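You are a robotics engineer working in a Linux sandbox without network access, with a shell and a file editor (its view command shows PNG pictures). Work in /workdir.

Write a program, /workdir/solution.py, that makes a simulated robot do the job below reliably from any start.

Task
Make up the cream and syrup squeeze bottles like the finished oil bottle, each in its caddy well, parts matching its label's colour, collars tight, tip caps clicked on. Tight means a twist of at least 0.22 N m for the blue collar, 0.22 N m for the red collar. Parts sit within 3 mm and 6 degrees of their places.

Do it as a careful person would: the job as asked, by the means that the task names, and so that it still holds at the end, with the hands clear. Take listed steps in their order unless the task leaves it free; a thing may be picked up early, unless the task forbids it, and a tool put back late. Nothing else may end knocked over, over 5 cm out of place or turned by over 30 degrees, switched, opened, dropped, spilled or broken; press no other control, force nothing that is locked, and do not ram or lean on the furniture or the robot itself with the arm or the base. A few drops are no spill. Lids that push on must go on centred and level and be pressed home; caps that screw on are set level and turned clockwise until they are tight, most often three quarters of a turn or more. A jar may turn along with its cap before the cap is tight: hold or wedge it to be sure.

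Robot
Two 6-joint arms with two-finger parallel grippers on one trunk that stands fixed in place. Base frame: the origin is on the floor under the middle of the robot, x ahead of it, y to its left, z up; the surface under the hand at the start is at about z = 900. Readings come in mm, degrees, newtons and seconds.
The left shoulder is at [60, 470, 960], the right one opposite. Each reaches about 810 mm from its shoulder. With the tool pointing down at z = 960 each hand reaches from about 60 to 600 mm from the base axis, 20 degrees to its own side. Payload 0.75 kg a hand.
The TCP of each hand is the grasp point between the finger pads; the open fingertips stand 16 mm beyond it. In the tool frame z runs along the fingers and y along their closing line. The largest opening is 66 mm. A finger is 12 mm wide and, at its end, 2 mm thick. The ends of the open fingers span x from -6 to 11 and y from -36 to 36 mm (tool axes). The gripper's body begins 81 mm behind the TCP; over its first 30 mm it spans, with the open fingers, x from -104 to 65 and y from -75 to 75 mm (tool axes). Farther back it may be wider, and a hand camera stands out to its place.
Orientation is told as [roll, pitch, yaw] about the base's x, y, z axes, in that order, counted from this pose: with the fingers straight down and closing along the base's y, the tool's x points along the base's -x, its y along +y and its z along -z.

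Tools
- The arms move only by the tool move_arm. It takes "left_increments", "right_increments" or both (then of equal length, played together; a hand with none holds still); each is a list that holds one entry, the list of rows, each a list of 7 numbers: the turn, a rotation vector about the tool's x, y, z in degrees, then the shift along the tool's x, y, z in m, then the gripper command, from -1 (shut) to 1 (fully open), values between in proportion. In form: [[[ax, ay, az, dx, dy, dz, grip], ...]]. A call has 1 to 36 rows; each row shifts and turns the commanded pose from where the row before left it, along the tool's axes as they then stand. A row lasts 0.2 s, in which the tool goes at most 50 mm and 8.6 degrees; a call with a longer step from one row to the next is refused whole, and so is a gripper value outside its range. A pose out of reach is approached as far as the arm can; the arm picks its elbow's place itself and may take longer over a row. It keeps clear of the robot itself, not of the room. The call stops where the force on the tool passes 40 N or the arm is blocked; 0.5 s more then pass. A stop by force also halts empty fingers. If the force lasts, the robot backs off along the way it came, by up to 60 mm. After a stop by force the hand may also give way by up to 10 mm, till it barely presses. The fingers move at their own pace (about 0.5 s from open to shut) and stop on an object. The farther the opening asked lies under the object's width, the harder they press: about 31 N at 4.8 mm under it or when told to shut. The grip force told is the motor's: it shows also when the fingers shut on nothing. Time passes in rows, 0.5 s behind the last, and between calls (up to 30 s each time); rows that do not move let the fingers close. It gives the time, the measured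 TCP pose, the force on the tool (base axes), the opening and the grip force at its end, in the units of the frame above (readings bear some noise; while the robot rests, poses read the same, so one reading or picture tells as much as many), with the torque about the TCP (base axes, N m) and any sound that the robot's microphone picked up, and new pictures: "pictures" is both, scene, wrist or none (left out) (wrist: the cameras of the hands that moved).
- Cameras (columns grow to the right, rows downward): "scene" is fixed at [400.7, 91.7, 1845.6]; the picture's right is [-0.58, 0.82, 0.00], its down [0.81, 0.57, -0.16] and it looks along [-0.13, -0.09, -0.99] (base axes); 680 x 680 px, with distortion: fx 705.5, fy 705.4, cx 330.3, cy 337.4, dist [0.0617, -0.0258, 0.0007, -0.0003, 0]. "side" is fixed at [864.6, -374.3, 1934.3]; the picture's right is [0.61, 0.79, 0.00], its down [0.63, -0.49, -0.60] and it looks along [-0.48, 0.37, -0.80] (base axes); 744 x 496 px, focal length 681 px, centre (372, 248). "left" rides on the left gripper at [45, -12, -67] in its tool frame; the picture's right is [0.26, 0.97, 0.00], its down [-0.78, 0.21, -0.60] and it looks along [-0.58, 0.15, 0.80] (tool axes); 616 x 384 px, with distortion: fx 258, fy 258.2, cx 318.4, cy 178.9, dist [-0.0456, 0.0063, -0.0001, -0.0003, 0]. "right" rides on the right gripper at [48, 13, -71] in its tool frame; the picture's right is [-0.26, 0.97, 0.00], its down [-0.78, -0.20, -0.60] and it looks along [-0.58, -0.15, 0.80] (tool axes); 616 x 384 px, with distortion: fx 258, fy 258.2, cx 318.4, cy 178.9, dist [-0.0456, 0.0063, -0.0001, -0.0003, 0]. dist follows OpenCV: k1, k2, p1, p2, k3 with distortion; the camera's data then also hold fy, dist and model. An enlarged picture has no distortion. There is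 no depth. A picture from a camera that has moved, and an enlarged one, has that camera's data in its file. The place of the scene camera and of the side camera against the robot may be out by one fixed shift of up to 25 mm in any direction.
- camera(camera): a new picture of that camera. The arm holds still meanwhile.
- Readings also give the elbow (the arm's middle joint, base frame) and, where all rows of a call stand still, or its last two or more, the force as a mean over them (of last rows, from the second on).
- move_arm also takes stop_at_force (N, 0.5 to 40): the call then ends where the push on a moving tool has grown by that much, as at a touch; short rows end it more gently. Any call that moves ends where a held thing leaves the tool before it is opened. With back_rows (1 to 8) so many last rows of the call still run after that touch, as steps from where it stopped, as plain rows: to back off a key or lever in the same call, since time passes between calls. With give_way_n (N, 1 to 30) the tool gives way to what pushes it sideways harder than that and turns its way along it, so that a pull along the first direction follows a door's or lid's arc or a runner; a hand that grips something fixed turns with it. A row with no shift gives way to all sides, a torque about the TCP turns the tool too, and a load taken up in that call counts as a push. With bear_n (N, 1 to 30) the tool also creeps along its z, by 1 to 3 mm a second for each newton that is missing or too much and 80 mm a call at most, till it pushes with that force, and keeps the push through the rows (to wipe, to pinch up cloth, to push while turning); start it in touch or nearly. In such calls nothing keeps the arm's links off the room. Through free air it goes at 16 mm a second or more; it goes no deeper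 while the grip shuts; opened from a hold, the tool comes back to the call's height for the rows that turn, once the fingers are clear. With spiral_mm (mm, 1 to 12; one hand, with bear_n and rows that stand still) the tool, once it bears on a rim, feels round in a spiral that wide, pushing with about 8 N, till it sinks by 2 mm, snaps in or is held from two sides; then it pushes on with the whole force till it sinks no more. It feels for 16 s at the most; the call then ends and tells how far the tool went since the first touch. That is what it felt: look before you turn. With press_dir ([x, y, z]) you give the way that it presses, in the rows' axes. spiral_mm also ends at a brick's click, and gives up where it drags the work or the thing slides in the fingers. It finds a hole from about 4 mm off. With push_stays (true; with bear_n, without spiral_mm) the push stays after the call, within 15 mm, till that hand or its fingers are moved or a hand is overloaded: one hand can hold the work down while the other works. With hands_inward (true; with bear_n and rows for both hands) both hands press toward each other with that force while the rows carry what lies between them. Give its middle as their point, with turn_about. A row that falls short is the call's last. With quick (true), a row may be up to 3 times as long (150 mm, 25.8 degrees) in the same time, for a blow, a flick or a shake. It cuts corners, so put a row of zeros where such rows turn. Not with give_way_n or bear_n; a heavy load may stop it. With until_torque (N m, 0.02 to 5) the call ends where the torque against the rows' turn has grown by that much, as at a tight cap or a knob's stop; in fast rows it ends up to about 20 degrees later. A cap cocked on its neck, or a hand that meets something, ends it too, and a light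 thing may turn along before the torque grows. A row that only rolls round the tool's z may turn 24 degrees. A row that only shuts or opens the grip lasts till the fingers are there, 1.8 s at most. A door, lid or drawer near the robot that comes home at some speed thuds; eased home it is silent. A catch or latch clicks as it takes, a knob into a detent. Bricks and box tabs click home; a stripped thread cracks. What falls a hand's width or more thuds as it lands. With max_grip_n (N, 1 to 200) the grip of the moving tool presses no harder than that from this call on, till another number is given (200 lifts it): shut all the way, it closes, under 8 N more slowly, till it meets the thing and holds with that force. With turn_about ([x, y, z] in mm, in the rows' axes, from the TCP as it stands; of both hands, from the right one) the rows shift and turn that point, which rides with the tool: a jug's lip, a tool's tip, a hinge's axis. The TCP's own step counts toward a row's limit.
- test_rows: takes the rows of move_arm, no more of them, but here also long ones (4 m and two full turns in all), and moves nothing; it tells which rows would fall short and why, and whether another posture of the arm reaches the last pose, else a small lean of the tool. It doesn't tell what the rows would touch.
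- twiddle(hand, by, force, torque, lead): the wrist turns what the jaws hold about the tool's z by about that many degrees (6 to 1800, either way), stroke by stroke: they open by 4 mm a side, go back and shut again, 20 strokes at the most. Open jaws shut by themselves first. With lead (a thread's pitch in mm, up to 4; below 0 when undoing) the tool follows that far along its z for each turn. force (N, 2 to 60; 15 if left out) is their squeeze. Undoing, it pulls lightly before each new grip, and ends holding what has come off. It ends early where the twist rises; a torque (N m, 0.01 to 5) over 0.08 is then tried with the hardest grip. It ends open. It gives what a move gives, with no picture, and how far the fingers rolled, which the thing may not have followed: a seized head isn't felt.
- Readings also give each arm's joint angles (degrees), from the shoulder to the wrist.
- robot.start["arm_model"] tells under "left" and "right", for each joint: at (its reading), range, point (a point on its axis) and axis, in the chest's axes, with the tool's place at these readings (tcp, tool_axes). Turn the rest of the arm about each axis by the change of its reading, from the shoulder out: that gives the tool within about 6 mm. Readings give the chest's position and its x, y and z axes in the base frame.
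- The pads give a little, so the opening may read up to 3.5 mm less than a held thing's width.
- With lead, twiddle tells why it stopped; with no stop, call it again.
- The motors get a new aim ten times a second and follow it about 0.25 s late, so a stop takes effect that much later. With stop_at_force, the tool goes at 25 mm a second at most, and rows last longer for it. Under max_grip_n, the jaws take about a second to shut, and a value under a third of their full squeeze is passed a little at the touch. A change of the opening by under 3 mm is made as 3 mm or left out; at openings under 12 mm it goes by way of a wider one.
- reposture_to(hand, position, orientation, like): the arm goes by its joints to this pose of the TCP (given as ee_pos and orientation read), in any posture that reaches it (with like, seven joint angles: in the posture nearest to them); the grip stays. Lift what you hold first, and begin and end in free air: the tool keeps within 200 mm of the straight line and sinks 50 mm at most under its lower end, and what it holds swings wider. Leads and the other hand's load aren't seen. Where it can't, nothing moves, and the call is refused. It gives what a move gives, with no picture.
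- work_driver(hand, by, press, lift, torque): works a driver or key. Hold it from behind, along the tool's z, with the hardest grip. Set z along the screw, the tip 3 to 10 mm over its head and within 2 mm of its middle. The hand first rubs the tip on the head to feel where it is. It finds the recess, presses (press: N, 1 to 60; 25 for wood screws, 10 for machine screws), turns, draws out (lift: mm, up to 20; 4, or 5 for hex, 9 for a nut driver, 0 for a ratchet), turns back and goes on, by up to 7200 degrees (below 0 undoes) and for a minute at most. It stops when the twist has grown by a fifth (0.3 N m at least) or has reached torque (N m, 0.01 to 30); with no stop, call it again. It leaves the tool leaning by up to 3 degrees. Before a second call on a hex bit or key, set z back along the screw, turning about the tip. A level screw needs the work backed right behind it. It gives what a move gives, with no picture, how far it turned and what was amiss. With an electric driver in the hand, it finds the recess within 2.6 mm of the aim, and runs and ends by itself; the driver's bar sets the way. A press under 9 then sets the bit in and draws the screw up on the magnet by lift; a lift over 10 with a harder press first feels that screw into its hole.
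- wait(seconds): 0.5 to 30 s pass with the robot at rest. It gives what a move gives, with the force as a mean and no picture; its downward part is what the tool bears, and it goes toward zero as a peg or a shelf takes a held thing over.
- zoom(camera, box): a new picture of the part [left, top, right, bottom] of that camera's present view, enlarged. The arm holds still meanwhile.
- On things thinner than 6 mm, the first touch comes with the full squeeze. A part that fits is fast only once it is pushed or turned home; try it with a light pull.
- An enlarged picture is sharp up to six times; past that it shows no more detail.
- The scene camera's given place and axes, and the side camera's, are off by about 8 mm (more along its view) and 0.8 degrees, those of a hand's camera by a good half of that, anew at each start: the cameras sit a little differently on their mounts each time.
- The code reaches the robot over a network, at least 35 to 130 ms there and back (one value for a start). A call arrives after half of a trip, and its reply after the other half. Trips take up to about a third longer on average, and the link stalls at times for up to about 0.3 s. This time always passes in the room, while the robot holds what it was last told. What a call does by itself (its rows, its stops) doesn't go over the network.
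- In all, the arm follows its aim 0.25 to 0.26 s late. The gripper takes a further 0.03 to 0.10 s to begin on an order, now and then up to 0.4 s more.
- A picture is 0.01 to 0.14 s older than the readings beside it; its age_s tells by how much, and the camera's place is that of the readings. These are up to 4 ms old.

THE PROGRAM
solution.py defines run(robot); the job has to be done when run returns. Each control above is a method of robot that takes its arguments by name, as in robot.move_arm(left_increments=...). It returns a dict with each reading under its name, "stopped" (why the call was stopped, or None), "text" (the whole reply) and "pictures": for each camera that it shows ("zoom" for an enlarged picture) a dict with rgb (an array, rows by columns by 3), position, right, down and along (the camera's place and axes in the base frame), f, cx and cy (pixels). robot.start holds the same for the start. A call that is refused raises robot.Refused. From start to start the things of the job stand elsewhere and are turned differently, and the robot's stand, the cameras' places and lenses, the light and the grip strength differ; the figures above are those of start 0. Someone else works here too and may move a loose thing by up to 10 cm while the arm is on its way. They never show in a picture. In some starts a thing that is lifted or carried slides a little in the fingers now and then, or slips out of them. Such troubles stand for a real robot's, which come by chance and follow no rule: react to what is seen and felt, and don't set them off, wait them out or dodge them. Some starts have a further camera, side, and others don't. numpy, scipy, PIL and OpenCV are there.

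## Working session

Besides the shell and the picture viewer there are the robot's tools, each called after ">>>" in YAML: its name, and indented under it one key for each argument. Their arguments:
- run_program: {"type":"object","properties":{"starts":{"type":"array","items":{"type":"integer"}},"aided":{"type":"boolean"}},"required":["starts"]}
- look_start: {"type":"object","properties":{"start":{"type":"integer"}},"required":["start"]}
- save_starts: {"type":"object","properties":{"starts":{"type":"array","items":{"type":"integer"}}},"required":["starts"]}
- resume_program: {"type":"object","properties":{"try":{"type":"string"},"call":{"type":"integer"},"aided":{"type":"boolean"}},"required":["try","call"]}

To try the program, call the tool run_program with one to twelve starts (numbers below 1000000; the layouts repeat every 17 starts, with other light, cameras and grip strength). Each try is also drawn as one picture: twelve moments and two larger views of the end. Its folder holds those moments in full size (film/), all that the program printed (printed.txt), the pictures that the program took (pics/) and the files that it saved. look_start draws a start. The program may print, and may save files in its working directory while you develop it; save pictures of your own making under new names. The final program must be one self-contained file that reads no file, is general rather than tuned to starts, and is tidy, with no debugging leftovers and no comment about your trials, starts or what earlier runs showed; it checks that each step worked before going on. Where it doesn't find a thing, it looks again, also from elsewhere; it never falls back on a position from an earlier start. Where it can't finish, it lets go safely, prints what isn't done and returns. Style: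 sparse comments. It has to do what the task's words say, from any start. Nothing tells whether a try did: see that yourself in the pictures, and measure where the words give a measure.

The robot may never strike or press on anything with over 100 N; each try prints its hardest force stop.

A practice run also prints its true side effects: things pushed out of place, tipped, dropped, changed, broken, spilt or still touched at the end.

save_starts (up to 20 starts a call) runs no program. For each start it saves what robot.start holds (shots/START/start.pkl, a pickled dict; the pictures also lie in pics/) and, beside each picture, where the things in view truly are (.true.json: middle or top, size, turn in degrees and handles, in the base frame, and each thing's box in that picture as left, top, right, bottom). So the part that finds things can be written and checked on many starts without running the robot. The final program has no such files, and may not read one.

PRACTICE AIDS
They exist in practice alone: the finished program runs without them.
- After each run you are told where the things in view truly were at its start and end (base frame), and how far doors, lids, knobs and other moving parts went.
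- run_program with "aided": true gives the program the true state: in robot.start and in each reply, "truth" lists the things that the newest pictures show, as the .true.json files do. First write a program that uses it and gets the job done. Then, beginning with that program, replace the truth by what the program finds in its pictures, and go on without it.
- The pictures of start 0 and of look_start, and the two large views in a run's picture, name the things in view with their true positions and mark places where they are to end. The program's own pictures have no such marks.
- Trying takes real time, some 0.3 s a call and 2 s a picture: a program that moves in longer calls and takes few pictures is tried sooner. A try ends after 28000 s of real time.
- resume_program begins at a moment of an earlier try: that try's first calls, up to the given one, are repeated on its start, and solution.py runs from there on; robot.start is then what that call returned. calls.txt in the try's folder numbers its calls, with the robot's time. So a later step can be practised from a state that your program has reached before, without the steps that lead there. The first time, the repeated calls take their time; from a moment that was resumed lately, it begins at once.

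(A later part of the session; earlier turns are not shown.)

```bash
cd /workdir && cat parts/d_eyes.py parts/e_motion.py
```

```text
COLOURS = ('blue', 'red')
THINGS = ['caddy', 'green oil'] + [f'{c} {kind}' for kind in ('collar', 'nozzle', 'bottle', 'cap') for c in COLOURS]
UPRIGHT = {'bottle': [turn('z', yaw) for yaw in range(0, 90, 15)], 'oil': [turn('z', yaw) for yaw in range(0, 90, 15)]}
GOOD = 0.6


class Eyes:
    """Finds the things in pictures and keeps the model true to them."""

    def __init__(self, robot, model, arms):
        self.robot, self.model, self.arms = robot, model, arms
        self.sought, self.labels = set(THINGS), {}
        self.fixed = [camera for camera in ('scene', 'side') if camera in robot.start['pictures']]
        for camera in self.fixed:
            model.put(camera, None, picture_pose(robot.start['pictures'][camera]), (0.8, 0.8, 0.8, 14, 14, 14))

    def make_view(self, camera, picture, white=None):
        arm = self.arms.get(camera)
        joints = arm and (inverse(camera, picture_pose(picture) @ inv(arm.mount)), arm.opening)
        return View(camera, picture, joints, white)

    def wide(self, camera):
        return self.make_view(camera, self.robot.camera(camera=camera)['pictures'][camera])

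    def points(self, name):
        return carry(self.model.pose(name), self.model.things[name][0].rings.reshape(-1, 3))

    def close_up(self, view, points):
        """An enlargement of the part of a wide view in which the points lie."""
        pixels = view.project(carry(inv(self.model.pose(view.camera)), points))
        size = view.size * np.clip(1.25 * (np.ptp(pixels, axis=0) / view.size).max() + 0.07, 0.2, 1)
        middle = np.clip((pixels.min(0) + pixels.max(0)) / 2, size / 2, view.size - size / 2)
        box = np.r_[middle - size / 2, middle + size / 2].astype(int).tolist()
        picture = self.robot.zoom(camera=view.camera, box=box)['pictures']['zoom']
        return self.make_view(view.camera, picture, view.white)

    def register(self, view, names):
        """Corrects the model by the things that show as expected. Gives these, and how exposed the others are."""
        failed = {}
        while True:
            fit = Fit(self.model, view, [name for name in names if name not in failed])
            quality = fit.run()
            worst = min(quality.values(), default=1)
            if worst >= GOOD:
                fit.accept()
                return set(quality), failed
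            fit.reject()
            failed.update({name: fit.lines[name].share for name in quality if quality[name] < min(worst + 0.15, GOOD)})

    def check(self, view, name):
        """Whether a thing shows as expected in an enlargement."""
        return name in self.register(self.close_up(view, self.points(name)), [name])[0]

    def look(self, camera, *watched):
        """Corrects the model by a new picture and looks for what is missing; gives the things seen.

        The arms may hide things from the fixed cameras, so only a hand's camera makes a place doubtful.
        """
        view = self.view = self.wide(camera)
        seen, failed = self.register(view, [name for name in THINGS if name not in self.sought])
        for name, share in failed.items():
            if view.arm and (share > 0.5 or name in watched):
                (seen if self.check(view, name) else self.sought).add(name)
        seen |= self.search(view)
        self.read_labels(view)
        return seen

    def confirm(self, view, name, pose):
        """Checks in an enlargement whether a thing has about this pose; if so, the model takes it."""
        model, square = self.model, kind_of(name) in UPRIGHT
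        saved, best = model.snapshot(), None
        close = self.close_up(view, carry(pose, SHAPES[kind_of(name)].rings.reshape(-1, 3)))
        for yaw in (0, 30, 60) if square else (0, 0):
            if best and best[0] > 0.85:
                break
            turning = 8 if square else 2.5 * (name == 'caddy')
            model.add_thing(name, None, pose @ turn('z', yaw), (0, 0, turning, 150, 150, 0))
            pin(model, view, name, 4 if turning else 2)
            fit = Fit(model, close, [name])
            quality = fit.run().get(name, 0)
            if quality > (best[0] if best else GOOD) and fit.lines[name].share > 0.5:
                fit.accept()
                best = quality, model.snapshot()
            model.restore(saved)
        if best:
            model.restore(best[1])
            model.loosen(name, (0, 0, 3 * square, 0.7, 0.7, 0))
            self.sought.discard(name)
        return bool(best)

    def search(self, view):
        """Looks for the things whose places are not known; gives those found."""
        model, wanted = self.model, [name for name in THINGS if name in self.sought]
        for name in wanted:
            camera, kind = model.pose(view.camera), kind_of(name)
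            if name in model.things and self.register(view, [name])[0]:
                self.sought.discard(name)
                continue
            if kind == 'caddy':
                found = caddy_candidates(view, camera)[:2]
            else:
                layer = unexplained(model, view, colour_of(name), self.sought)
                found = part_candidates(view, layer, camera, SHAPES[kind], UPRIGHT.get(kind, [np.eye(4)]))[:3]
            for _, pose in found:
                if name in model.things and (model.pose(name)[:3, 0] @ pose[:3, 0]) < 0:
                    pose = pose @ turn('z', 180)
                if self.confirm(view, name, pose):
                    break
        return set(wanted) - self.sought

    def read_labels(self, view):
        """Notes the colours on the caddy's long faces, in front of each well, where this view shows them best."""
        model, bodies = self.model, visible_bodies(self.model, view)
        if 'caddy' in self.sought or 'caddy' not in bodies:
            return
        camera = bodies.pop('caddy')[2]
        for face, end in itertools.product((-1, 1), repeat=2):
            points = label_points(face, end)
            sight = camera[:3, 3] - points.mean(0)
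            sharpness = face * sight[1] / norm(sight) ** 2 * view.f
            points = carry(inv(camera), points)
            pixels = view.project(points)
            free = view.shows(pixels) & (trace(bodies.values(), view.rays(pixels), 4)[0] > norm(points, axis=1))
            if free.mean() > 0.5 and sharpness > self.labels.get((face, end), (0.2, 0))[0]:
                u, v = np.rint(pixels[free]).astype(int).T
                self.labels[face, end] = sharpness, (view.maps[BLUE, v, u] - view.maps[RED, v, u]).mean()

    def blue_end(self):
        """Toward which end of the caddy its labels want the blue bottle: 1, -1, or 0 while they are unread."""
        vote = sum(end * blueness for (_, end), (_, blueness) in self.labels.items())
        return int(np.sign(vote)) if abs(vote) > 0.3 else 0


def label_points(face, end):
    return np.array([(end * x, 42.0 * face, z) for x in range(28, 70, 4) for z in range(11, 26, 2)])


# ---------------------------------------------------------------- free space

# A place is (x, y, z, heading, tilt): the fingers close level and lean from straight down toward the heading.

def hand_pose(places):
    places = np.asarray(places, float)
    pose = np.zeros(places.shape[:-1] + (4, 4))
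    pose[..., :3, :3] = swung(np.radians(places[..., 3]), np.radians(180 - places[..., 4]))
    pose[..., :3, 3], pose[..., 3, 3] = places[..., :3], 1
    return pose


def raised(place, up=0.0, back=0.0):
    """One place or many, moved upward and backward along the fingers."""
    return np.concatenate([place[..., :3] + [0, 0, up] - back * hand_pose(place)[..., :3, 2], place[..., 3:]], -1)


def between(places, step=20.0, angle=5.0):
    path = [np.array(places[:1])]
    for a, b in zip(places, places[1:]):
        count = int(np.ceil(max(norm(b[:3] - a[:3]) / step, norm(b[3:] - a[3:]) / angle, 1)))
        path.append(np.linspace(a, b, count + 1)[1:])
    return np.concatenate(path)


def hand_balls(side, opening):
    """The hand as balls (x, y, z, radius) in the tool frame."""
    balls = [(x, s * (opening / 2 + y), z, 0)
             for z, xs, ys in ((16, (-3, 9), (0, 3)), (4, (-7, 12), (1, 8)), (-8, (-11, 14), (2, 14)),
                               (-20, (-15, 0, 16), (3, 20)), (-35, (-21, 0, 22), (4, 33)),
                               (-50, (-27, 0, 28), (4, 37)), (-66, (-27, 0, 28), (4, 37)))
             for x in xs for y in ys for s in (-1, 1)]
    balls += [(x, y, -93, 15) for x in (-14, 14) for y in np.linspace(-62, 62, 7)]
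    balls += [(54, 14 * SIGN[side], -80, 18), (42, 7 * SIGN[side], -97, 15), (-48, 0, -117, 24), (-80, 0, -117, 32)]
    return np.array(balls + [(0, 0, z, 36) for z in (-130, -165, -200)], float)


# Upright prisms (half length, half width, corner radius, height) that enclose each kind of thing.
PRISMS = {'caddy': [(92, 42, 6, 36)], 'bottle': [(23.6, 23.6, 9.5, 106), (15, 15, 15, 124)],
          'nozzle': [(14, 14, 14, 11), (8, 8, 8, 32), (4, 4, 4, 50)], 'collar': [(19.3, 19.3, 19.3, 16)],
          'cap': [(7.4, 7.4, 7.4, 18)], 'oil': [(23.6, 23.6, 9.5, 106), (19.3, 19.3, 19.3, 130), (8, 8, 8, 170)]}


def prisms(kind, pose):
    """Rows of x, y, yaw, half length, half width, corner radius and top."""
    if lean(pose) > 20:
        shape = SHAPES[kind]
        x, y, z = carry(pose, shape.middle)
        return [(x, y, 0, shape.radius, shape.radius, shape.radius, z + shape.radius)]
    return [(*pose[:2, 3], bearing(pose[:3, 0]), a, b, r, pose[2, 3] + top) for a, b, r, top in PRISMS[kind]]


def distances(points, obstacles):
    """Distance from each point to the nearest prism."""
    x, y, yaw, a, b, r, top = np.reshape(obstacles, (-1, 7)).T
    c, s = np.cos(np.radians(yaw)), np.sin(np.radians(yaw))
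    dx, dy = points[..., :1] - x, points[..., 1:2] - y
    u, v = abs(c * dx + s * dy) - a + r, abs(c * dy - s * dx) - b + r
    beside = np.hypot(np.maximum(u, 0), np.maximum(v, 0)) + np.minimum(np.maximum(u, v), 0) - r
    above = points[..., 2:3] - top
    gap = np.hypot(np.maximum(beside, 0), np.maximum(above, 0)) + np.minimum(np.maximum(beside, above), 0)
    return gap.min(-1, initial=99.0)


def ease(side, places):
    """How many degrees the arm keeps, at each place, from its limits and from its straight elbow and wrist."""
    q = inverse(side, hand_pose(places))
    return np.minimum(q - [-120, -75, 30, -125, 14, -165], [120, 67, 160, 125, 122, 165] - q).min(-1)


def clearance(side, places, balls, obstacles):
    """How many mm the balls and the forearm keep from the obstacles, and the hand's body from the counter."""
    poses = hand_pose(places)
    points = np.einsum('nij,kj->nki', poses[:, :3, :3], balls[:, :3]) + poses[:, None, :3, 3]
    q = np.radians(inverse(side, poses))
    slope, swing = q[:, 1] + q[:, 2], SIGN[side] * q[:, 0]
    forearm = np.c_[np.sin(slope) * np.cos(swing), np.sin(slope) * np.sin(swing), np.cos(slope)]
    wrist = poses[:, :3, 3] - HAND * poses[:, :3, 2]
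    arm = wrist[:, None] - forearm[:, None] * np.arange(40, 201, 40)[:, None]
    gaps = np.minimum(distances(points, obstacles), points[..., 2] - TABLE + 15 * (balls[:, 3] == 0)) - balls[:, 3]
    return np.minimum(gaps.min(1), distances(arm, obstacles).min(1) - 32)


def route(side, start, goal, balls, obstacles):
    """The shortest roomy path of places from start to goal, or None."""
    def cost(corners):
        path = between(corners, 15)
        if ease(side, path).min() < min(0, ends_ease):
            return np.inf
        poses = hand_pose(path)
        floor = (poses[:, 2, :3] @ balls[:, :3].T - balls[:, 3]).min(1) + path[:, 2] - TABLE
        room = np.minimum(clearance(side, path, balls, obstacles), floor)
        away = np.minimum(norm(path[:, :3] - start[:3], axis=1), norm(path[:, :3] - goal[:3], axis=1))
        if (room < np.minimum(min(room[0], room[-1], 5) - 2 + away / 6, 10)).any():
            return np.inf
        return len(path) + (np.maximum(28 - room, 0) ** 2).sum() / 60

    ends_ease = ease(side, np.array([start, goal])).min() - 0.5
    choices = [[start, goal]]
    for height in np.arange(min(start[2], goal[2]) + 20, 1220, 25):
        choices.append([start, raised(start, max(height - start[2], 0)), raised(goal, max(height - goal[2], 0)), goal])
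    costs = [cost(corners) for corners in choices]
    for attempt in range(600):
        if attempt >= 40 and min(costs) < np.inf:
            break
        lifts = [raised(end, RANDOM.uniform(0, max(1170 - end[2], 20))) for end in (start, goal)]
        middle = lifts[0] + (lifts[1] - lifts[0]) * RANDOM.uniform(0.2, 0.8)
        middle[:2] += (shoulder(side)[:2] - middle[:2]) * RANDOM.uniform(-0.1, 0.4) + RANDOM.normal(0, 30, 2)
        middle[2:4] += RANDOM.uniform(0, 100), RANDOM.normal(0, 10)
        choices.append([start, lifts[0], middle, lifts[1], goal])
        costs.append(cost(choices[-1]))
    return choices[np.argmin(costs)] if min(costs) < np.inf else None


# ---------------------------------------------------------------- arm

class Trouble(Exception):
    """A step did not go as meant."""


def friction(q, way):
    """How many degrees each joint's command must lead it while it turns this way (1 or -1 for each)."""
    slopes = np.sin(np.radians([q[1], q[1] + q[2], q[1] + q[2] + q[4]]))
    reach = (ELBOW_OFFSET + slopes @ [UPPER_ARM, FOREARM, HAND] - 450) / 100
    sag = [0.05, -1 - 0.27 * reach, -0.1, -0.1, 0.1 - 0.7 * slopes[2], 0.05]
    return sag + way * np.array([0.08, 0.92 + 0.1 * reach, 0.18, 0.06, 0.13, 0.08])


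class Arm:
    """Steers one arm to true poses, allowing for its calibration and for the friction in its joints."""

    def __init__(self, robot, model, side):
        self.robot, self.model, self.side, self.sounds = robot, model, side, []
        self.read(robot.start)
        self.way, self.bias, self.trim, self.in_step = np.ones(6), np.zeros((2, 6)), np.zeros(6), True
        self.command, self.grip = forward(side, self.q + [0, -0.8, 0, 0, 0, 0]), 1.0
        self.place = np.r_[self.reading[:3, 3], robot.start[side + '_orientation'][2], 0]
        self.mount = inv(self.reading) @ picture_pose(robot.start['pictures'][side])
        self.held, self.pivot = None, np.zeros(3)
        model.add_arm(side, self.mount)
        model.set_arm(side, self.q, self.opening)

    def read(self, reply):
        self.opening = reply[self.side + '_grip_width']
        self.force, self.torque = (np.array(reply[self.side + key]) for key in ('_ft_force', '_wrist_torque'))
        self.sounds += [line for line in reply.get('text', '').splitlines() if line.startswith('heard')]
        self.reading = shift(*reply[self.side + '_ee_pos'])
        self.reading[:3, :3] = Rotation.from_euler(
            'xyz', reply[self.side + '_orientation'], degrees=True).as_matrix() @ np.diag([-1.0, 1, -1])
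        self.q = inverse(self.side, self.reading)

    def pose(self):
        return self.model.tool_at(self.side, self.q)

    def lead(self, q):
        return friction(q, self.way) + np.where(self.way > 0, self.bias[1], self.bias[0]) + self.trim

    def send(self, poses, **options):
        rows = []
        for pose in poses:
            turning, moving = turn_between(self.command, pose), pose[:3, 3] - self.command[:3, 3]
            count = int(max(norm(turning) / 8, norm(moving) / 45)) + 1
            for _ in range(count):
                rows.append([*turning / count, *self.command[:3, :3].T @ moving / count / 1000, self.grip])
                self.command = shift(*moving / count) @ self.command
                self.command[:3, :3] = self.command[:3, :3] @ Rotation.from_rotvec(
                    turning / count, degrees=True).as_matrix()
        for k in range(0, len(rows), 36):
            reply = self.robot.move_arm(**{self.side + '_increments': [np.array(rows[k:k + 36]).tolist()]}, **options)
            self.read(reply)
            self.model.set_arm(self.side, self.q, self.opening)
            if reply['stopped']:
                self.halt(reply['stopped'])
        if norm(self.command[:3, 3] - self.reading[:3, 3]) > 70:
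            self.halt('the arm fell short')

    def halt(self, reason):
        """After a stop the robot's command is known only to lie near the reading."""
        pose = self.pose()
        heading = bearing(pose[:3, 1]) - 90
        self.place = np.r_[pose[:3, 3], self.place[3] + wrap(heading - self.place[3]), 180 - lean(pose)]
        self.command, self.in_step = forward(self.side, self.q + friction(self.q, 0)), False
        raise Trouble(reason)

    def joints_near(self, place, last):
        """Joints for a place. The shoulder has much play, so the tool tilts a little before that turns back."""
        pose = hand_pose(place)
        q = self.model.joints_for(self.side, pose)
        if (q[1] - last[1]) * self.way[1] < 0:
            tilted = pose @ shift(*self.pivot) @ turn('y', 1) @ shift(*-self.pivot)
            slack = inverse(self.side, tilted) - inverse(self.side, pose)
            if abs(last[1] - q[1]) < 0.8 * abs(slack[1]):
                q += slack * (last[1] - q[1]) / slack[1]
        return q

    def follow(self, places, touching=False, learn=True):
        """Goes through the places, one row each, and learns from the miss.

        While touching, the height is left to the touch, and what is learnt holds only as long as that lasts.
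        """
        q, poses = self.q, []
        self.trim *= touching
        for place in places:
            last, q = q, self.joints_near(place, q)
            self.way = np.where(abs(q - last) > 0.03, np.sign(q - last), self.way)
            poses.append(forward(self.side, q + self.lead(q)))
        self.place = np.array(places[-1], float)
        self.send(poses + poses[-1:] * (1 + (len(poses) > 4)))
        if not self.in_step:
            self.command, self.in_step = forward(self.side, self.q + self.lead(self.q)), len(poses) > 2
        elif touching:
            q = inverse(self.side, shift(z=-self.miss()[2]) @ forward(self.side, q))
            self.trim += np.clip(0.7 * (q - self.q), -1, 1)
        elif learn:
            own = np.array([self.way < 0, self.way > 0])
            self.bias += np.clip(0.7 * (q - self.q), -1, 1) * np.where(own, 1, [1, 0.5, 1, 1, 1, 1])

    def miss(self):
        """From where the pivot is to where it should be."""
        return carry(hand_pose(self.place), self.pivot) - carry(self.pose(), self.pivot)

    def move(self, place, step=10.0, touching=False):
        self.follow(between([self.place, place], step)[1:], touching)

    def settle(self, place, tolerance=0.6, tries=7):
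        for _ in range(tries):
            self.move(place)
            if norm(self.miss() * [1, 1, 0.5]) < tolerance:
                break

    def set_grip(self, opening, force=200):
        self.grip = float(np.clip(opening / 33 - 1, -1, 1))
        self.send([self.command], max_grip_n=force)
```

```bash
cd /workdir && cat parts/f_plan.py parts/g_job.py
```

```text
# ---------------------------------------------------------------- planning

PARTS = ('bottle', 'nozzle', 'collar', 'cap')
# The height of the seat in the part below; over the seat, where the part is clear and where its narrow fit begins.
FIT = {kind: SimpleNamespace(seat=seat, clear=clear, entry=entry) for kind, seat, clear, entry in [
    ('bottle', 8.0, 28, 28), ('nozzle', 115.2, 9, 9), ('collar', 118.9, 46, 10), ('cap', 36.6, 13, 13)]}
COLLAR_TIGHT, PITCH = 113.1, 3.0
PAD = np.array([1.5, 0, 10.5])
TILTS = np.array([21, 28, 35, 42, 49, 56, 63.0])
NO_WAY = 1000.0


def make_grip(height, width, force=200, yaw=None, cost=0):
    """A way to hold a thing; yaw is the hand's heading against the sides of a square one."""
    return SimpleNamespace(height=height, width=width, opening=min(width + 23, 66), force=force, yaw=yaw, cost=cost)


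GRIPS = {'nozzle': [make_grip(22, 15)], 'collar': [make_grip(11.5, 37.3)], 'cap': [make_grip(12.5, 13.8)],
         'bottle': [make_grip(78.5, 46.8, 18, 0)] + [make_grip(118, 27.6, 200, yaw, 30) for yaw in range(0, 90, 15)]}


def seat_of(name, blue_end):
    """The thing in which a part belongs, and its pose there."""
    colour, kind = name.split()
    if kind == 'bottle':
        return 'caddy', shift(WELL_X * (blue_end if colour == 'blue' else -blue_end), 0, FIT[kind].seat)
    return colour + (' nozzle' if kind == 'cap' else ' bottle'), shift(z=FIT[kind].seat)


def obstacles_of(poses, but=None):
    return [prism for name, pose in poses.items() if name != but for prism in prisms(kind_of(name), pose)]


def grip_places(grip, pose, headings, tilts):
    """Places at which the pads hold a standing thing, at the headings nearest to these that suit its sides."""
    if grip.yaw is not None:
        headings = headings + wrap(bearing(pose[:3, 0]) + grip.yaw - headings, 90)
    places = np.stack(np.broadcast_arrays(0.0, 0.0, 0.0, headings, tilts), -1)
    places[..., :3] = carry(pose, np.array([0, 0, grip.height])) - hand_pose(places)[..., :3, :3] @ PAD
    return places


def strain(side, places, moves, opening, obstacles):
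    """How awkward each place is, with its (up, back) displacements; NO_WAY where it can't be done."""
    stations = np.array([raised(places, *move).reshape(-1, 5) for move in moves])
    spare = ease(side, stations).min(0)
    room, balls = np.zeros(len(spare)), hand_balls(side, opening)
    near = [prism for prism in obstacles if norm(prism[:2] - stations[0, 0, :2]) < 330]
    if (spare > 0).any():
        room[spare > 0] = np.min([clearance(side, row[spare > 0], balls, near) for row in stations], 0)
    cost = np.maximum(16 - room, 0) ** 2 / 12 + np.maximum(14 - spare, 0) ** 2 / 30
    return np.where(room > 3, cost, NO_WAY).reshape(places.shape[:-1])


WAY_IN = [(0, 0), (0, 22), (0, 45)]


def best_headings(side, grip, pose, lift, obstacles):
    """For each tilt, the cost and heading of the best grip on a thing that is lifted from or lowered to pose."""
    radial = bearing(pose[:3, 3] - shoulder(side))
    turns = np.arange(-84, 85, 12.0) if grip.yaw is None else np.array([-90.0, 0, 90])
    places = grip_places(grip, pose, radial + turns, TILTS[:, None])
    cost = strain(side, places, WAY_IN + [(lift, 0)], grip.opening, obstacles) + ((places[..., 3] - radial) / 45) ** 2
    return cost.min(1) + ((TILTS - 34) / 14) ** 2, places[0, cost.argmin(1), 3]


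def plan_transfer(kind, source, target, obstacles):
    """The arm, grip, tilt and headings with which a thing is best taken from source to target."""
    best = SimpleNamespace(cost=np.inf)
    for grip, side in itertools.product(GRIPS[kind], SIGN):
        if grip.cost < best.cost:
            take, take_heading = best_headings(side, grip, source, 25, obstacles)
            put, put_heading = best_headings(side, grip, target, FIT[kind].clear + 14, obstacles)
            k = np.argmin(take + put)
            plan = SimpleNamespace(cost=take[k] + put[k] + grip.cost, side=side, grip=grip, tilt=TILTS[k],
                                   take=take_heading[k], put=put_heading[k], spot=None)
            best = min(best, plan, key=lambda plan: plan.cost)
    return best


def plan_relay(kind, source, target, obstacles, later, spots):
    """A transfer to the spot from which the target is best reached among the later obstacles."""
    best = SimpleNamespace(cost=NO_WAY)
    for spot in spots:
        pose = on_table(*spot, bearing(spot - shoulder('left' if spot[1] > 0 else 'right')[:2]))
        if best.cost > 25 and distances(pose[:3, 3], obstacles) > 42:
            plan = plan_transfer(kind, source, pose, obstacles)
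            if plan.cost + 15 < best.cost:
                plan.cost, plan.spot = plan.cost + 15 + plan_transfer(kind, pose, target, later).cost, pose
                best = min(best, plan, key=lambda plan: plan.cost)
    return best


def plan_move(kind, source, target, obstacles, spots):
    """A transfer to the target or, where two are easier than one, to a spot on the counter."""
    best = plan_transfer(kind, source, target, obstacles)
    if best.cost > 35:
        best = min(best, plan_relay(kind, source, target, obstacles, obstacles, spots), key=lambda plan: plan.cost)
    return best


STROKE_OPENING = 52


def plan_strokes(pose, obstacles):
    """The arm, tilt and headings, from first to last, for the longest easy strokes on a collar."""
    best = SimpleNamespace(cost=NO_WAY)
    for side in SIGN:
        headings = bearing(pose[:3, 3] - shoulder(side)) + np.arange(90, -91, -10.0)
        places = grip_places(GRIPS['collar'][0], pose, headings, TILTS[:, None])
        cost = strain(side, places, [(0, 0), (COLLAR_TIGHT - FIT['collar'].seat, 0)], STROKE_OPENING, obstacles)
        way_in = strain(side, places, WAY_IN, STROKE_OPENING, obstacles)
        for k, (i, j) in itertools.product(range(len(TILTS)), itertools.combinations(range(len(headings)), 2)):
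            total = (cost[k, i:j + 1].max() + way_in[k, i:j + 1].min() + 70 / (j - i) + ((TILTS[k] - 34) / 14) ** 2
                     + abs(i + j - 18) / 8)
            if 2 <= j - i <= 10 and total < best.cost:
                best = SimpleNamespace(cost=total, side=side, tilt=TILTS[k], first=headings[i], last=headings[j],
                                       entry=headings[i + way_in[k, i:j + 1].argmin()])
    return best


def plan_job(poses, blue_end, spots):
    """The easiest order of the parts, those that it would shut in, and the poses of all things at the end."""
    plans = []
    for first, second in (COLOURS, COLOURS[::-1]):
        for position in (4, 1):
            order = [f'{first} {kind}' for kind in PARTS] + [f'{second} {kind}' for kind in PARTS[1:]]
            order.insert(position, second + ' bottle')
            total, blocked, later = 0, [], dict(poses)
            for name in order:
                parent, seat = seat_of(name, blue_end)
                kind, obstacles = kind_of(name), obstacles_of(later, name)
                later[name] = later[parent] @ seat
                cost = plan_move(kind, poses[name], later[name], obstacles, spots[:6]).cost
                if cost > 60 and kind != 'bottle':
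                    blocked.append(name)
                    cost = 60
                total += cost + (plan_strokes(later[name], obstacles).cost if kind == 'collar' else 0)
            plans.append((total, order, blocked, later))
    return min(plans, key=lambda plan: plan[0])[1:]


# ---------------------------------------------------------------- the job

PARK = (230, 450, 1160, 0, 10)
STATIONS = [(210, 270, 1160, -20, 30), (260, 90, 1135, 5, 30), (420, 340, 1160, -80, 25)]
ANYTHING = (500, 0, 0, 250, 600, 1, 1075)


def mirrored(side, place):
    """A place of the left hand, for either hand."""
    return np.array(place, float) * [1, -SIGN[side], 1, -SIGN[side], 1]


class Hands:
    """Moves the arms, one at a time, among the things that the eyes keep track of."""

    def __init__(self, robot):
        self.model = Model()
        self.arms = {side: Arm(robot, self.model, side) for side in SIGN}
        self.eyes = Eyes(robot, self.model, self.arms)
        self.surveyed = False

    def poses(self):
        held = [arm.held for arm in self.arms.values()]
        return {name: self.model.pose(name) for name in THINGS if name in self.model.things and name not in held}

    def obstacles(self, but=None):
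        return obstacles_of(self.poses(), but) + [ANYTHING] * (not self.surveyed)

    def balls(self, arm):
        balls = hand_balls(arm.side, arm.opening)
        if arm.held:
            points = carry(self.model.local(arm.held), self.model.things[arm.held][0].rings[:, ::4].reshape(-1, 3))
            balls = np.r_[balls, np.pad(points, ((0, 0), (0, 1)))]
        return balls

    def roomy(self, arm, place, room=12):
        return ease(arm.side, place) > 2 and clearance(arm.side, place[None], self.balls(arm), self.obstacles()) > room

    def travel(self, arm, goal):
        corners = route(arm.side, arm.place, goal, self.balls(arm), self.obstacles())
        if corners is None:
            raise Trouble('there is no free way for the arm')
        arm.follow(between(corners, 18 if arm.held else 25)[1:])

    def park(self, *but):
        for side, arm in self.arms.items():
            if side not in but and norm(arm.place - mirrored(side, PARK)) > 1:
                self.travel(arm, mirrored(side, PARK))

    def use(self, side):
        self.park(side)
        return self.arms[side]

    def look(self, arm, name, *watched):
        if name not in self.eyes.look(arm.side, name, *watched):
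            raise Trouble(f'the {name} does not show where it should')
        for other in self.eyes.sought.intersection(watched):
            raise Trouble(f'the {other} has been moved')

    def reach(self, arm, name, place, opening):
        """Brings the open fingers around a thing, looking on the way; place() tells where they belong."""
        arm.set_grip(opening)
        arm.pivot = PAD
        for back in (120, 85):
            if self.roomy(arm, raised(place(), back=back)):
                self.travel(arm, raised(place(), back=back))
                self.eyes.look(arm.side, name)
                break
        for _ in range(3):
            if name in self.eyes.sought or strain(arm.side, place(), WAY_IN, opening, self.obstacles(name)) >= NO_WAY:
                break
            self.travel(arm, raised(place(), back=45))
            self.model.loosen(name, (0, 0, 0, 0.5, 0.5, 0))
            self.look(arm, name)
            if norm(raised(place(), back=45) - arm.place) < 8:
                for back in (20, 8):
                    arm.move(raised(place(), back=back))
                return arm.settle(place(), 1.0, 3)
        raise Trouble(f'the {name} is no longer within easy reach')

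    def take(self, arm, name, plan):
        model, grip = self.model, plan.grip
        self.reach(arm, name, lambda: grip_places(grip, model.pose(name), plan.take, plan.tilt), grip.opening)
        arm.set_grip(0, grip.force)
        if abs(arm.opening - grip.width) > 2.5:
            raise Trouble(f'the fingers did not close on the {name}')
        local = inv(arm.pose()) @ model.pose(name)
        local[1, 3] -= carry(local, np.array([0, 0, grip.height]))[1]
        model.add_thing(name, arm.side + ' tool', local, (2, 2, 2 * (grip.yaw is not None), 1.5, 1.5, 1.5))
        arm.held = name
        arm.move(raised(arm.place, 25), 6)
        self.look(arm, name)

    def aim(self, arm, pose, heading):
        """The place near this heading at which the held thing stands upright at pose."""
        local = self.model.local(arm.held)
        place = np.array([0, 0, 0, heading, np.degrees(np.arctan2(-local[0, 2], -local[2, 2]))])
        if kind_of(arm.held) == 'bottle':
            place[3] += wrap(bearing(pose[:3, 0]) - bearing((hand_pose(place) @ local)[:3, 0]), 90)
        place[:3] = pose[:3, 3] - (hand_pose(place) @ local)[:3, 3]
        return place

    def watch_held(self, arm, slide, *watched):
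        """Looks at the held thing, which may have slid by about so many mm or degrees."""
        self.model.loosen(arm.held, slide * np.array([1, 1, kind_of(arm.held) == 'bottle', 0.7, 0.7, 0.7]))
        self.look(arm, arm.held, *watched)

    def lower(self, arm, heading, parent, seat):
        """Carries the held part to its seat and lowers it in; gives the places by their height over the seat."""
        model, name = self.model, arm.held
        clear, entry = (FIT[kind_of(name)].clear, FIT[kind_of(name)].entry) if parent else (6, 2)

        def over(height):
            return self.aim(arm, model.pose(parent) @ seat @ shift(z=height), heading)

        arm.pivot = model.local(name)[:3, 3]
        for back in (110, 80, 50):
            place = raised(over(clear + 20), back=back)
            place[2] = over(clear + 20)[2]
            if self.roomy(arm, place, 10):
                self.travel(arm, place)
                self.watch_held(arm, 2, parent)
                break
        for _ in range(3):
            self.travel(arm, over(clear + 14))
            self.watch_held(arm, 1, parent)
            arm.move(over(clear + 8), 6)
            arm.move(over(entry + 5), 6)
            self.watch_held(arm, 0.3)
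            arm.settle(over(entry + 2.5))
            for height in np.linspace(entry + 2.5, -1, 2 + entry // 8 + 1)[1:]:
                arm.move(over(height), 4, touching=True)
            self.watch_held(arm, 1.5)
            off = inv(model.pose(parent) @ seat) @ model.pose(name)
            if norm(off[:2, 3]) < 3 and off[2, 3] < 3.5 and lean(off) < 6:
                return over
            arm.move(raised(arm.place, clear + 14), 6)
        raise Trouble(f'the {name} does not go into its seat')

    def release(self, arm, opening):
        arm.set_grip(opening)
        arm.held, arm.pivot = None, PAD
        arm.move(raised(arm.place, 2, 10))
        arm.move(raised(arm.place, 3, 35))

    def press(self, arm, over):
        """Presses the held cap down until it clicks; tells whether it did."""
        arm.sounds.clear()
        for depth in np.arange(3, 24, 2):
            arm.move(over(-depth), touching=True)
            if any('snap' in sound or 'click' in sound for sound in arm.sounds) or arm.force[2] > 30:
                break
        arm.move(over(-1.5))
        return any('snap' in sound or 'click' in sound for sound in arm.sounds)

    def tighten(self, name):
        """Screws a collar down in strokes until the twist, over that of an empty stroke, has risen well."""
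        model, grip = self.model, GRIPS['collar'][0]
        plan = plan_strokes(model.pose(name), self.obstacles(name))
        if plan.cost >= NO_WAY:
            raise Trouble(f'there is no room to turn the {name}')
        arm, headings = self.use(plan.side), np.arange(plan.first, plan.last - 1, -5)

        def place(heading, sink=0.0):
            return raised(grip_places(grip, model.pose(name), heading, plan.tilt), -sink)

        def wind(heading):
            arm.follow([place(angle) for angle in np.linspace(arm.place[3], heading, 2 + len(headings) // 2)[1:]])
            model.loosen(model.parent[name], (0.5, 0.5, 0.5, 0.3, 0.3, 0))
            model.loosen(name, (0.5, 0.5, 0, 0.2, 0.2, 0.5))
            self.look(arm, name)
            arm.settle(place(heading), 1.0, 2)

        self.reach(arm, name, lambda: place(plan.entry), STROKE_OPENING)
        wind(plan.first)
        idle = []
        for heading in headings[1:]:
            arm.follow([place(heading)], learn=False)
            idle.append(arm.torque[2])
        self.look(arm, name)
        for _ in range(int(1500 / (plan.first - plan.last))):
            wind(plan.first)
            arm.set_grip(0)
            twists = []
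            for heading, rest in zip(headings[1:], idle):
                arm.follow([place(heading, 1 + PITCH * (plan.first - heading) / 360)], learn=False)
                twists.append(arm.torque[2] - rest)
                tight = twists[-1] > 0.4 or len(twists) > 4 and min(twists[-5:]) > 0.17
                if tight:
                    break
            model.nominal[name] = model.nominal[name] @ shift(z=-PITCH * (plan.first - heading) / 360)
            arm.follow([place(heading + 5 * tight)], learn=False)
            arm.set_grip(STROKE_OPENING)
            if tight:
                break
        model.loosen('caddy', (0, 0, 1, 0.7, 0.7, 0))
        wind(plan.entry)
        self.release(arm, STROKE_OPENING)
        if not tight or model.local(name)[2, 3] > COLLAR_TIGHT + 1.5:
            raise Trouble(f'the {name} does not screw down')


class Job(Hands):
    def __init__(self, robot):
        super().__init__(robot)
        self.spots, self.done = [], set()

    def survey(self):
        eyes = self.eyes
        self.park()
        eyes.look('scene')
        overhead = eyes.view
        for camera in eyes.fixed[1:]:
            eyes.look(camera)
        for side, arm in self.arms.items():
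            self.use(side)
            for k, station in enumerate(STATIONS):
                self.travel(arm, mirrored(side, station))
                eyes.look(side)
                eyes.register(eyes.view, [f'{side} finger {sign}' for sign in (-1, 1)])
        eyes.register(overhead, set(THINGS) - eyes.sought)
        self.spots = bare_spots(overhead, self.model.pose('scene'), min(pose[0, 3] for pose in self.poses().values()) + 10)
        self.surveyed = True

    def transfer(self, name, plan):
        """Takes a part to its seat or to the plan's spot."""
        model, arm, kind = self.model, self.use(plan.side), kind_of(name)
        parent, seat = seat_of(name, self.eyes.blue_end()) if plan.spot is None else (None, plan.spot)
        self.take(arm, name, plan)
        over = self.lower(arm, plan.put, parent, seat)
        clicked = parent and kind == 'cap' and self.press(arm, over)
        if parent:
            model.loosen(parent, (0, 0, 0.5, 0.5, 0.5, 0) if kind == 'bottle' else (0.7, 0.7, 0.7, 0.3, 0.3, 0))
            model.add_thing(name, parent, seat, (1.5, 1.5, 1.5 * (kind == 'bottle'), 0.8, 0.8, 1.5))
        else:
            pose = model.pose(name)
            model.add_thing(name, None, on_table(*pose[:2, 3], bearing(pose[:3, 0])), (0, 0, 3 * (kind == 'bottle'), 2, 2, 0))
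        self.release(arm, plan.grip.opening)
        self.look(arm, name)
        if clicked:
            self.done.add(name)

    def fit(self, name):
        model = self.model
        parent, seat = seat_of(name, self.eyes.blue_end())
        while model.parent[name] != parent:
            plan = plan_move(kind_of(name), model.pose(name), model.pose(parent) @ seat, self.obstacles(name), self.spots)
            if plan.cost >= NO_WAY:
                raise Trouble(f'no hand can bring the {name} to its seat')
            self.transfer(name, plan)
        if kind_of(name) == 'collar':
            self.tighten(name)
        self.done.add(name)

    def work(self):
        blocked = []
        if not self.surveyed:
            self.survey()
        if not getattr(self, 'order', None):
            self.order, blocked, later = plan_job(self.poses(), self.eyes.blue_end(), self.spots)
        for name in blocked:
            plan = plan_relay(kind_of(name), self.model.pose(name), later[name], self.obstacles(name),
                              obstacles_of(later, name), self.spots)
            if plan.cost < NO_WAY:
                self.transfer(name, plan)
        for name in self.order:
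            if name not in self.done:
                self.fit(name)
        self.park()


def run(robot):
    Job(robot).work()
```

```bash
cd /workdir && cat dev/hook.py; cat solution.py
```

```text
"""dev logging around the real program"""
from dbg import *
import traceback,re
V=dict(moves=True)
class Rec:
    def __init__(s,robot): s.r=robot; s.start=robot.start; s.Refused=robot.Refused; s.n=0; s.truth={}; s.log=[]; s.t=0; s.pics=0; s.note(robot.start)
    def note(s,r):
        if r.get('truth'): s.truth.update(truths(r['truth']))
        s.t=r.get('time_s',s.t); s.pics+=len(r.get('pictures',{}))
    def __getattr__(s,k):
        if k.startswith('__'): raise AttributeError(k)
        f=getattr(s.r,k)
        def g(**kw):
            r=f(**kw); s.n+=1; s.note(r); s.log.append((k,kw,{a:b for a,b in r.items() if a!='pictures'}))
            t=r.get('text','')
            if r.get('stopped') or 'heard' in t: say('!! stopped=%s'%r.get('stopped'),'|',' '.join(l for l in t.split('\n') if not l.startswith(('left_','right_','chest','time_s')))[:400])
            return r
        return g
R=None; LOGF=None; K=[0]; LAST=[None]
def say(*a,loud=False):
    line='[%d %.0fs] '%(R.n,R.t)+' '.join(map(str,a)); LOGF.write(line+'\n'); LOGF.flush()
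    if loud: print(line)
def short(n): w=n.split(); return w[0][0]+w[-1][:3]
def patch(cls,name):
    def deco(f):
        old=getattr(cls,name); setattr(cls,name,lambda *a,**k:f(old,*a,**k))
    return deco
@patch(Fit,'run')
def _(old,f):
    q=old(f); f.q=q; LAST[0]=f; return q
@patch(Eyes,'register')
def _(old,e,view,names):
    m=e.model
    if view.arm: m.set_arm(view.camera,*view.arm)
    rel=lambda:{n:(inv(m.pose(view.camera))@m.pose(n))[:3,3] for n in THINGS if n in m.things}
    b=rel(); seen,absent=old(e,view,names); a=rel(); f=LAST[0]; K[0]+=1
    say('  pic%d %s'%(K[0],view.camera),' '.join('%s:%.2f/%.1f'%(short(n),q,norm(a[n]-b[n]) if n in a else 0) for n,q in f.q.items()),'S%.0f'%getattr(f,'surprise',0),'FAILED %s'%{n:round(float(v),2) for n,v in absent.items()} if absent else '')
    cv2.imwrite('dbg/%03d.jpg'%K[0],paint(f,text='%d'%K[0])); return seen,absent
@patch(Eyes,'confirm')
def _(old,e,view,name,pose,*a,**k):
    ok=old(e,view,name,pose,*a,**k); K[0]+=1; f=LAST[0]; say('  pic%d confirm'%K[0],view.camera,name,pose[:3,3],ok,'%.2f'%f.q.get(name,0)); cv2.imwrite('dbg/%03d.jpg'%K[0],paint(f,text='%d'%K[0])); return ok
@patch(Arm,'follow')
def _(old,a,places,*b,**k):
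    old(a,places,*b,**k)
    say('    %s %d'%(a.side[0],len(places)),a.place.round(1),'miss',a.miss(),'turn %.1f'%norm(turn_between(hand_pose(a.place),a.pose())),'F',a.force,'Tz %.2f'%a.torque[2],'w%.1f'%a.opening,''.join('+' if w>0 else '-' for w in a.way),'T' if (b and b[0]) or k.get('touching') else '')
def tr(n):
    t=R.truth.get(n); return '' if not t else 'true %s z%s yaw %.0f tilt %.0f'%(t['centre'][:2],t['foot_top_z'][0],t['yaw'],t['tilt'])
def state(j,n):
    m=j.model; T=m.pose(n); L=m.local(n); say('   ',n,'in',m.parent[n],'local',L[:3,3],'lean %.1f'%lean(L),'| at',T[:3,3],'lean %.1f'%lean(T),'|',tr(n))
@patch(Hands,'look')
def _(old,j,arm,*needed):
    try: return old(j,arm,*needed)
    finally:
        for n in needed:
            if n: state(j,n)
def save(j,tag):
    rb=j.eyes.robot; holders=[j.eyes,*j.arms.values()]
    for h in holders: h.robot=None
    pickle.dump((j,R.n,R.truth,K[0]),open('ck_%d.pkl'%R.n,'wb'))
    for h in holders: h.robot=rb
    say('== %s (checkpoint %d)'%(tag,R.n),'real %.0fs cpu %.0fs pics %d'%(time.time()-T0,time.process_time(),R.pics))
for nm in('transfer','tighten','fit','survey'):
    def mk(nm):
        @patch(Job,nm)
        def _(old,j,*a,**k):
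            save(j,nm+' '+' '.join(x if isinstance(x,str) else str({p:(round(float(v),1) if isinstance(v,float) else v.height if p=='grip' else v[:2,3] if isinstance(v,np.ndarray) else v) for p,v in vars(x).items()}) if hasattr(x,'cost') else '' for x in a)); return old(j,*a,**k)
    mk(nm)
@patch(Trouble,'__init__')
def _(old,t,*a): old(t,*a); say('TROUBLE',*a,loud=True)
def load(fn):
    j,R.n,tr0,K[0]=pickle.load(open(fn,'rb')); R.truth={**tr0,**R.truth}
    for h in(j.eyes,*j.arms.values()): h.robot=R
    return j
def wrap_run(main=None):
    def run(robot):
        global R,LOGF,T0
        R=Rec(robot); LOGF=open('log.txt','w'); T0=time.time(); os.makedirs('dbg',exist_ok=True)
        try: (main or sol.run)(R)
        except Exception as e: say('CRASH',repr(e),[(f.name,f.lineno) for f in traceback.extract_tb(e.__traceback__) if not f.filename.endswith('hook.py') or f is traceback.extract_tb(e.__traceback__)[-1]],loud=True)
        finally: say('end real %.0fs cpu %.0fs pics %d'%(time.time()-T0,time.process_time(),R.pics),loud=True); pickle.dump(R.log,open('log.pkl','wb'))
    return run

def resume(fn):
    return wrap_run(lambda r: load(fn).work())
import sys; sys.path.insert(0,'/workdir/dev')
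import hook
run=hook.resume('/workdir/runs/014_start0/ck_27.pkl')
```

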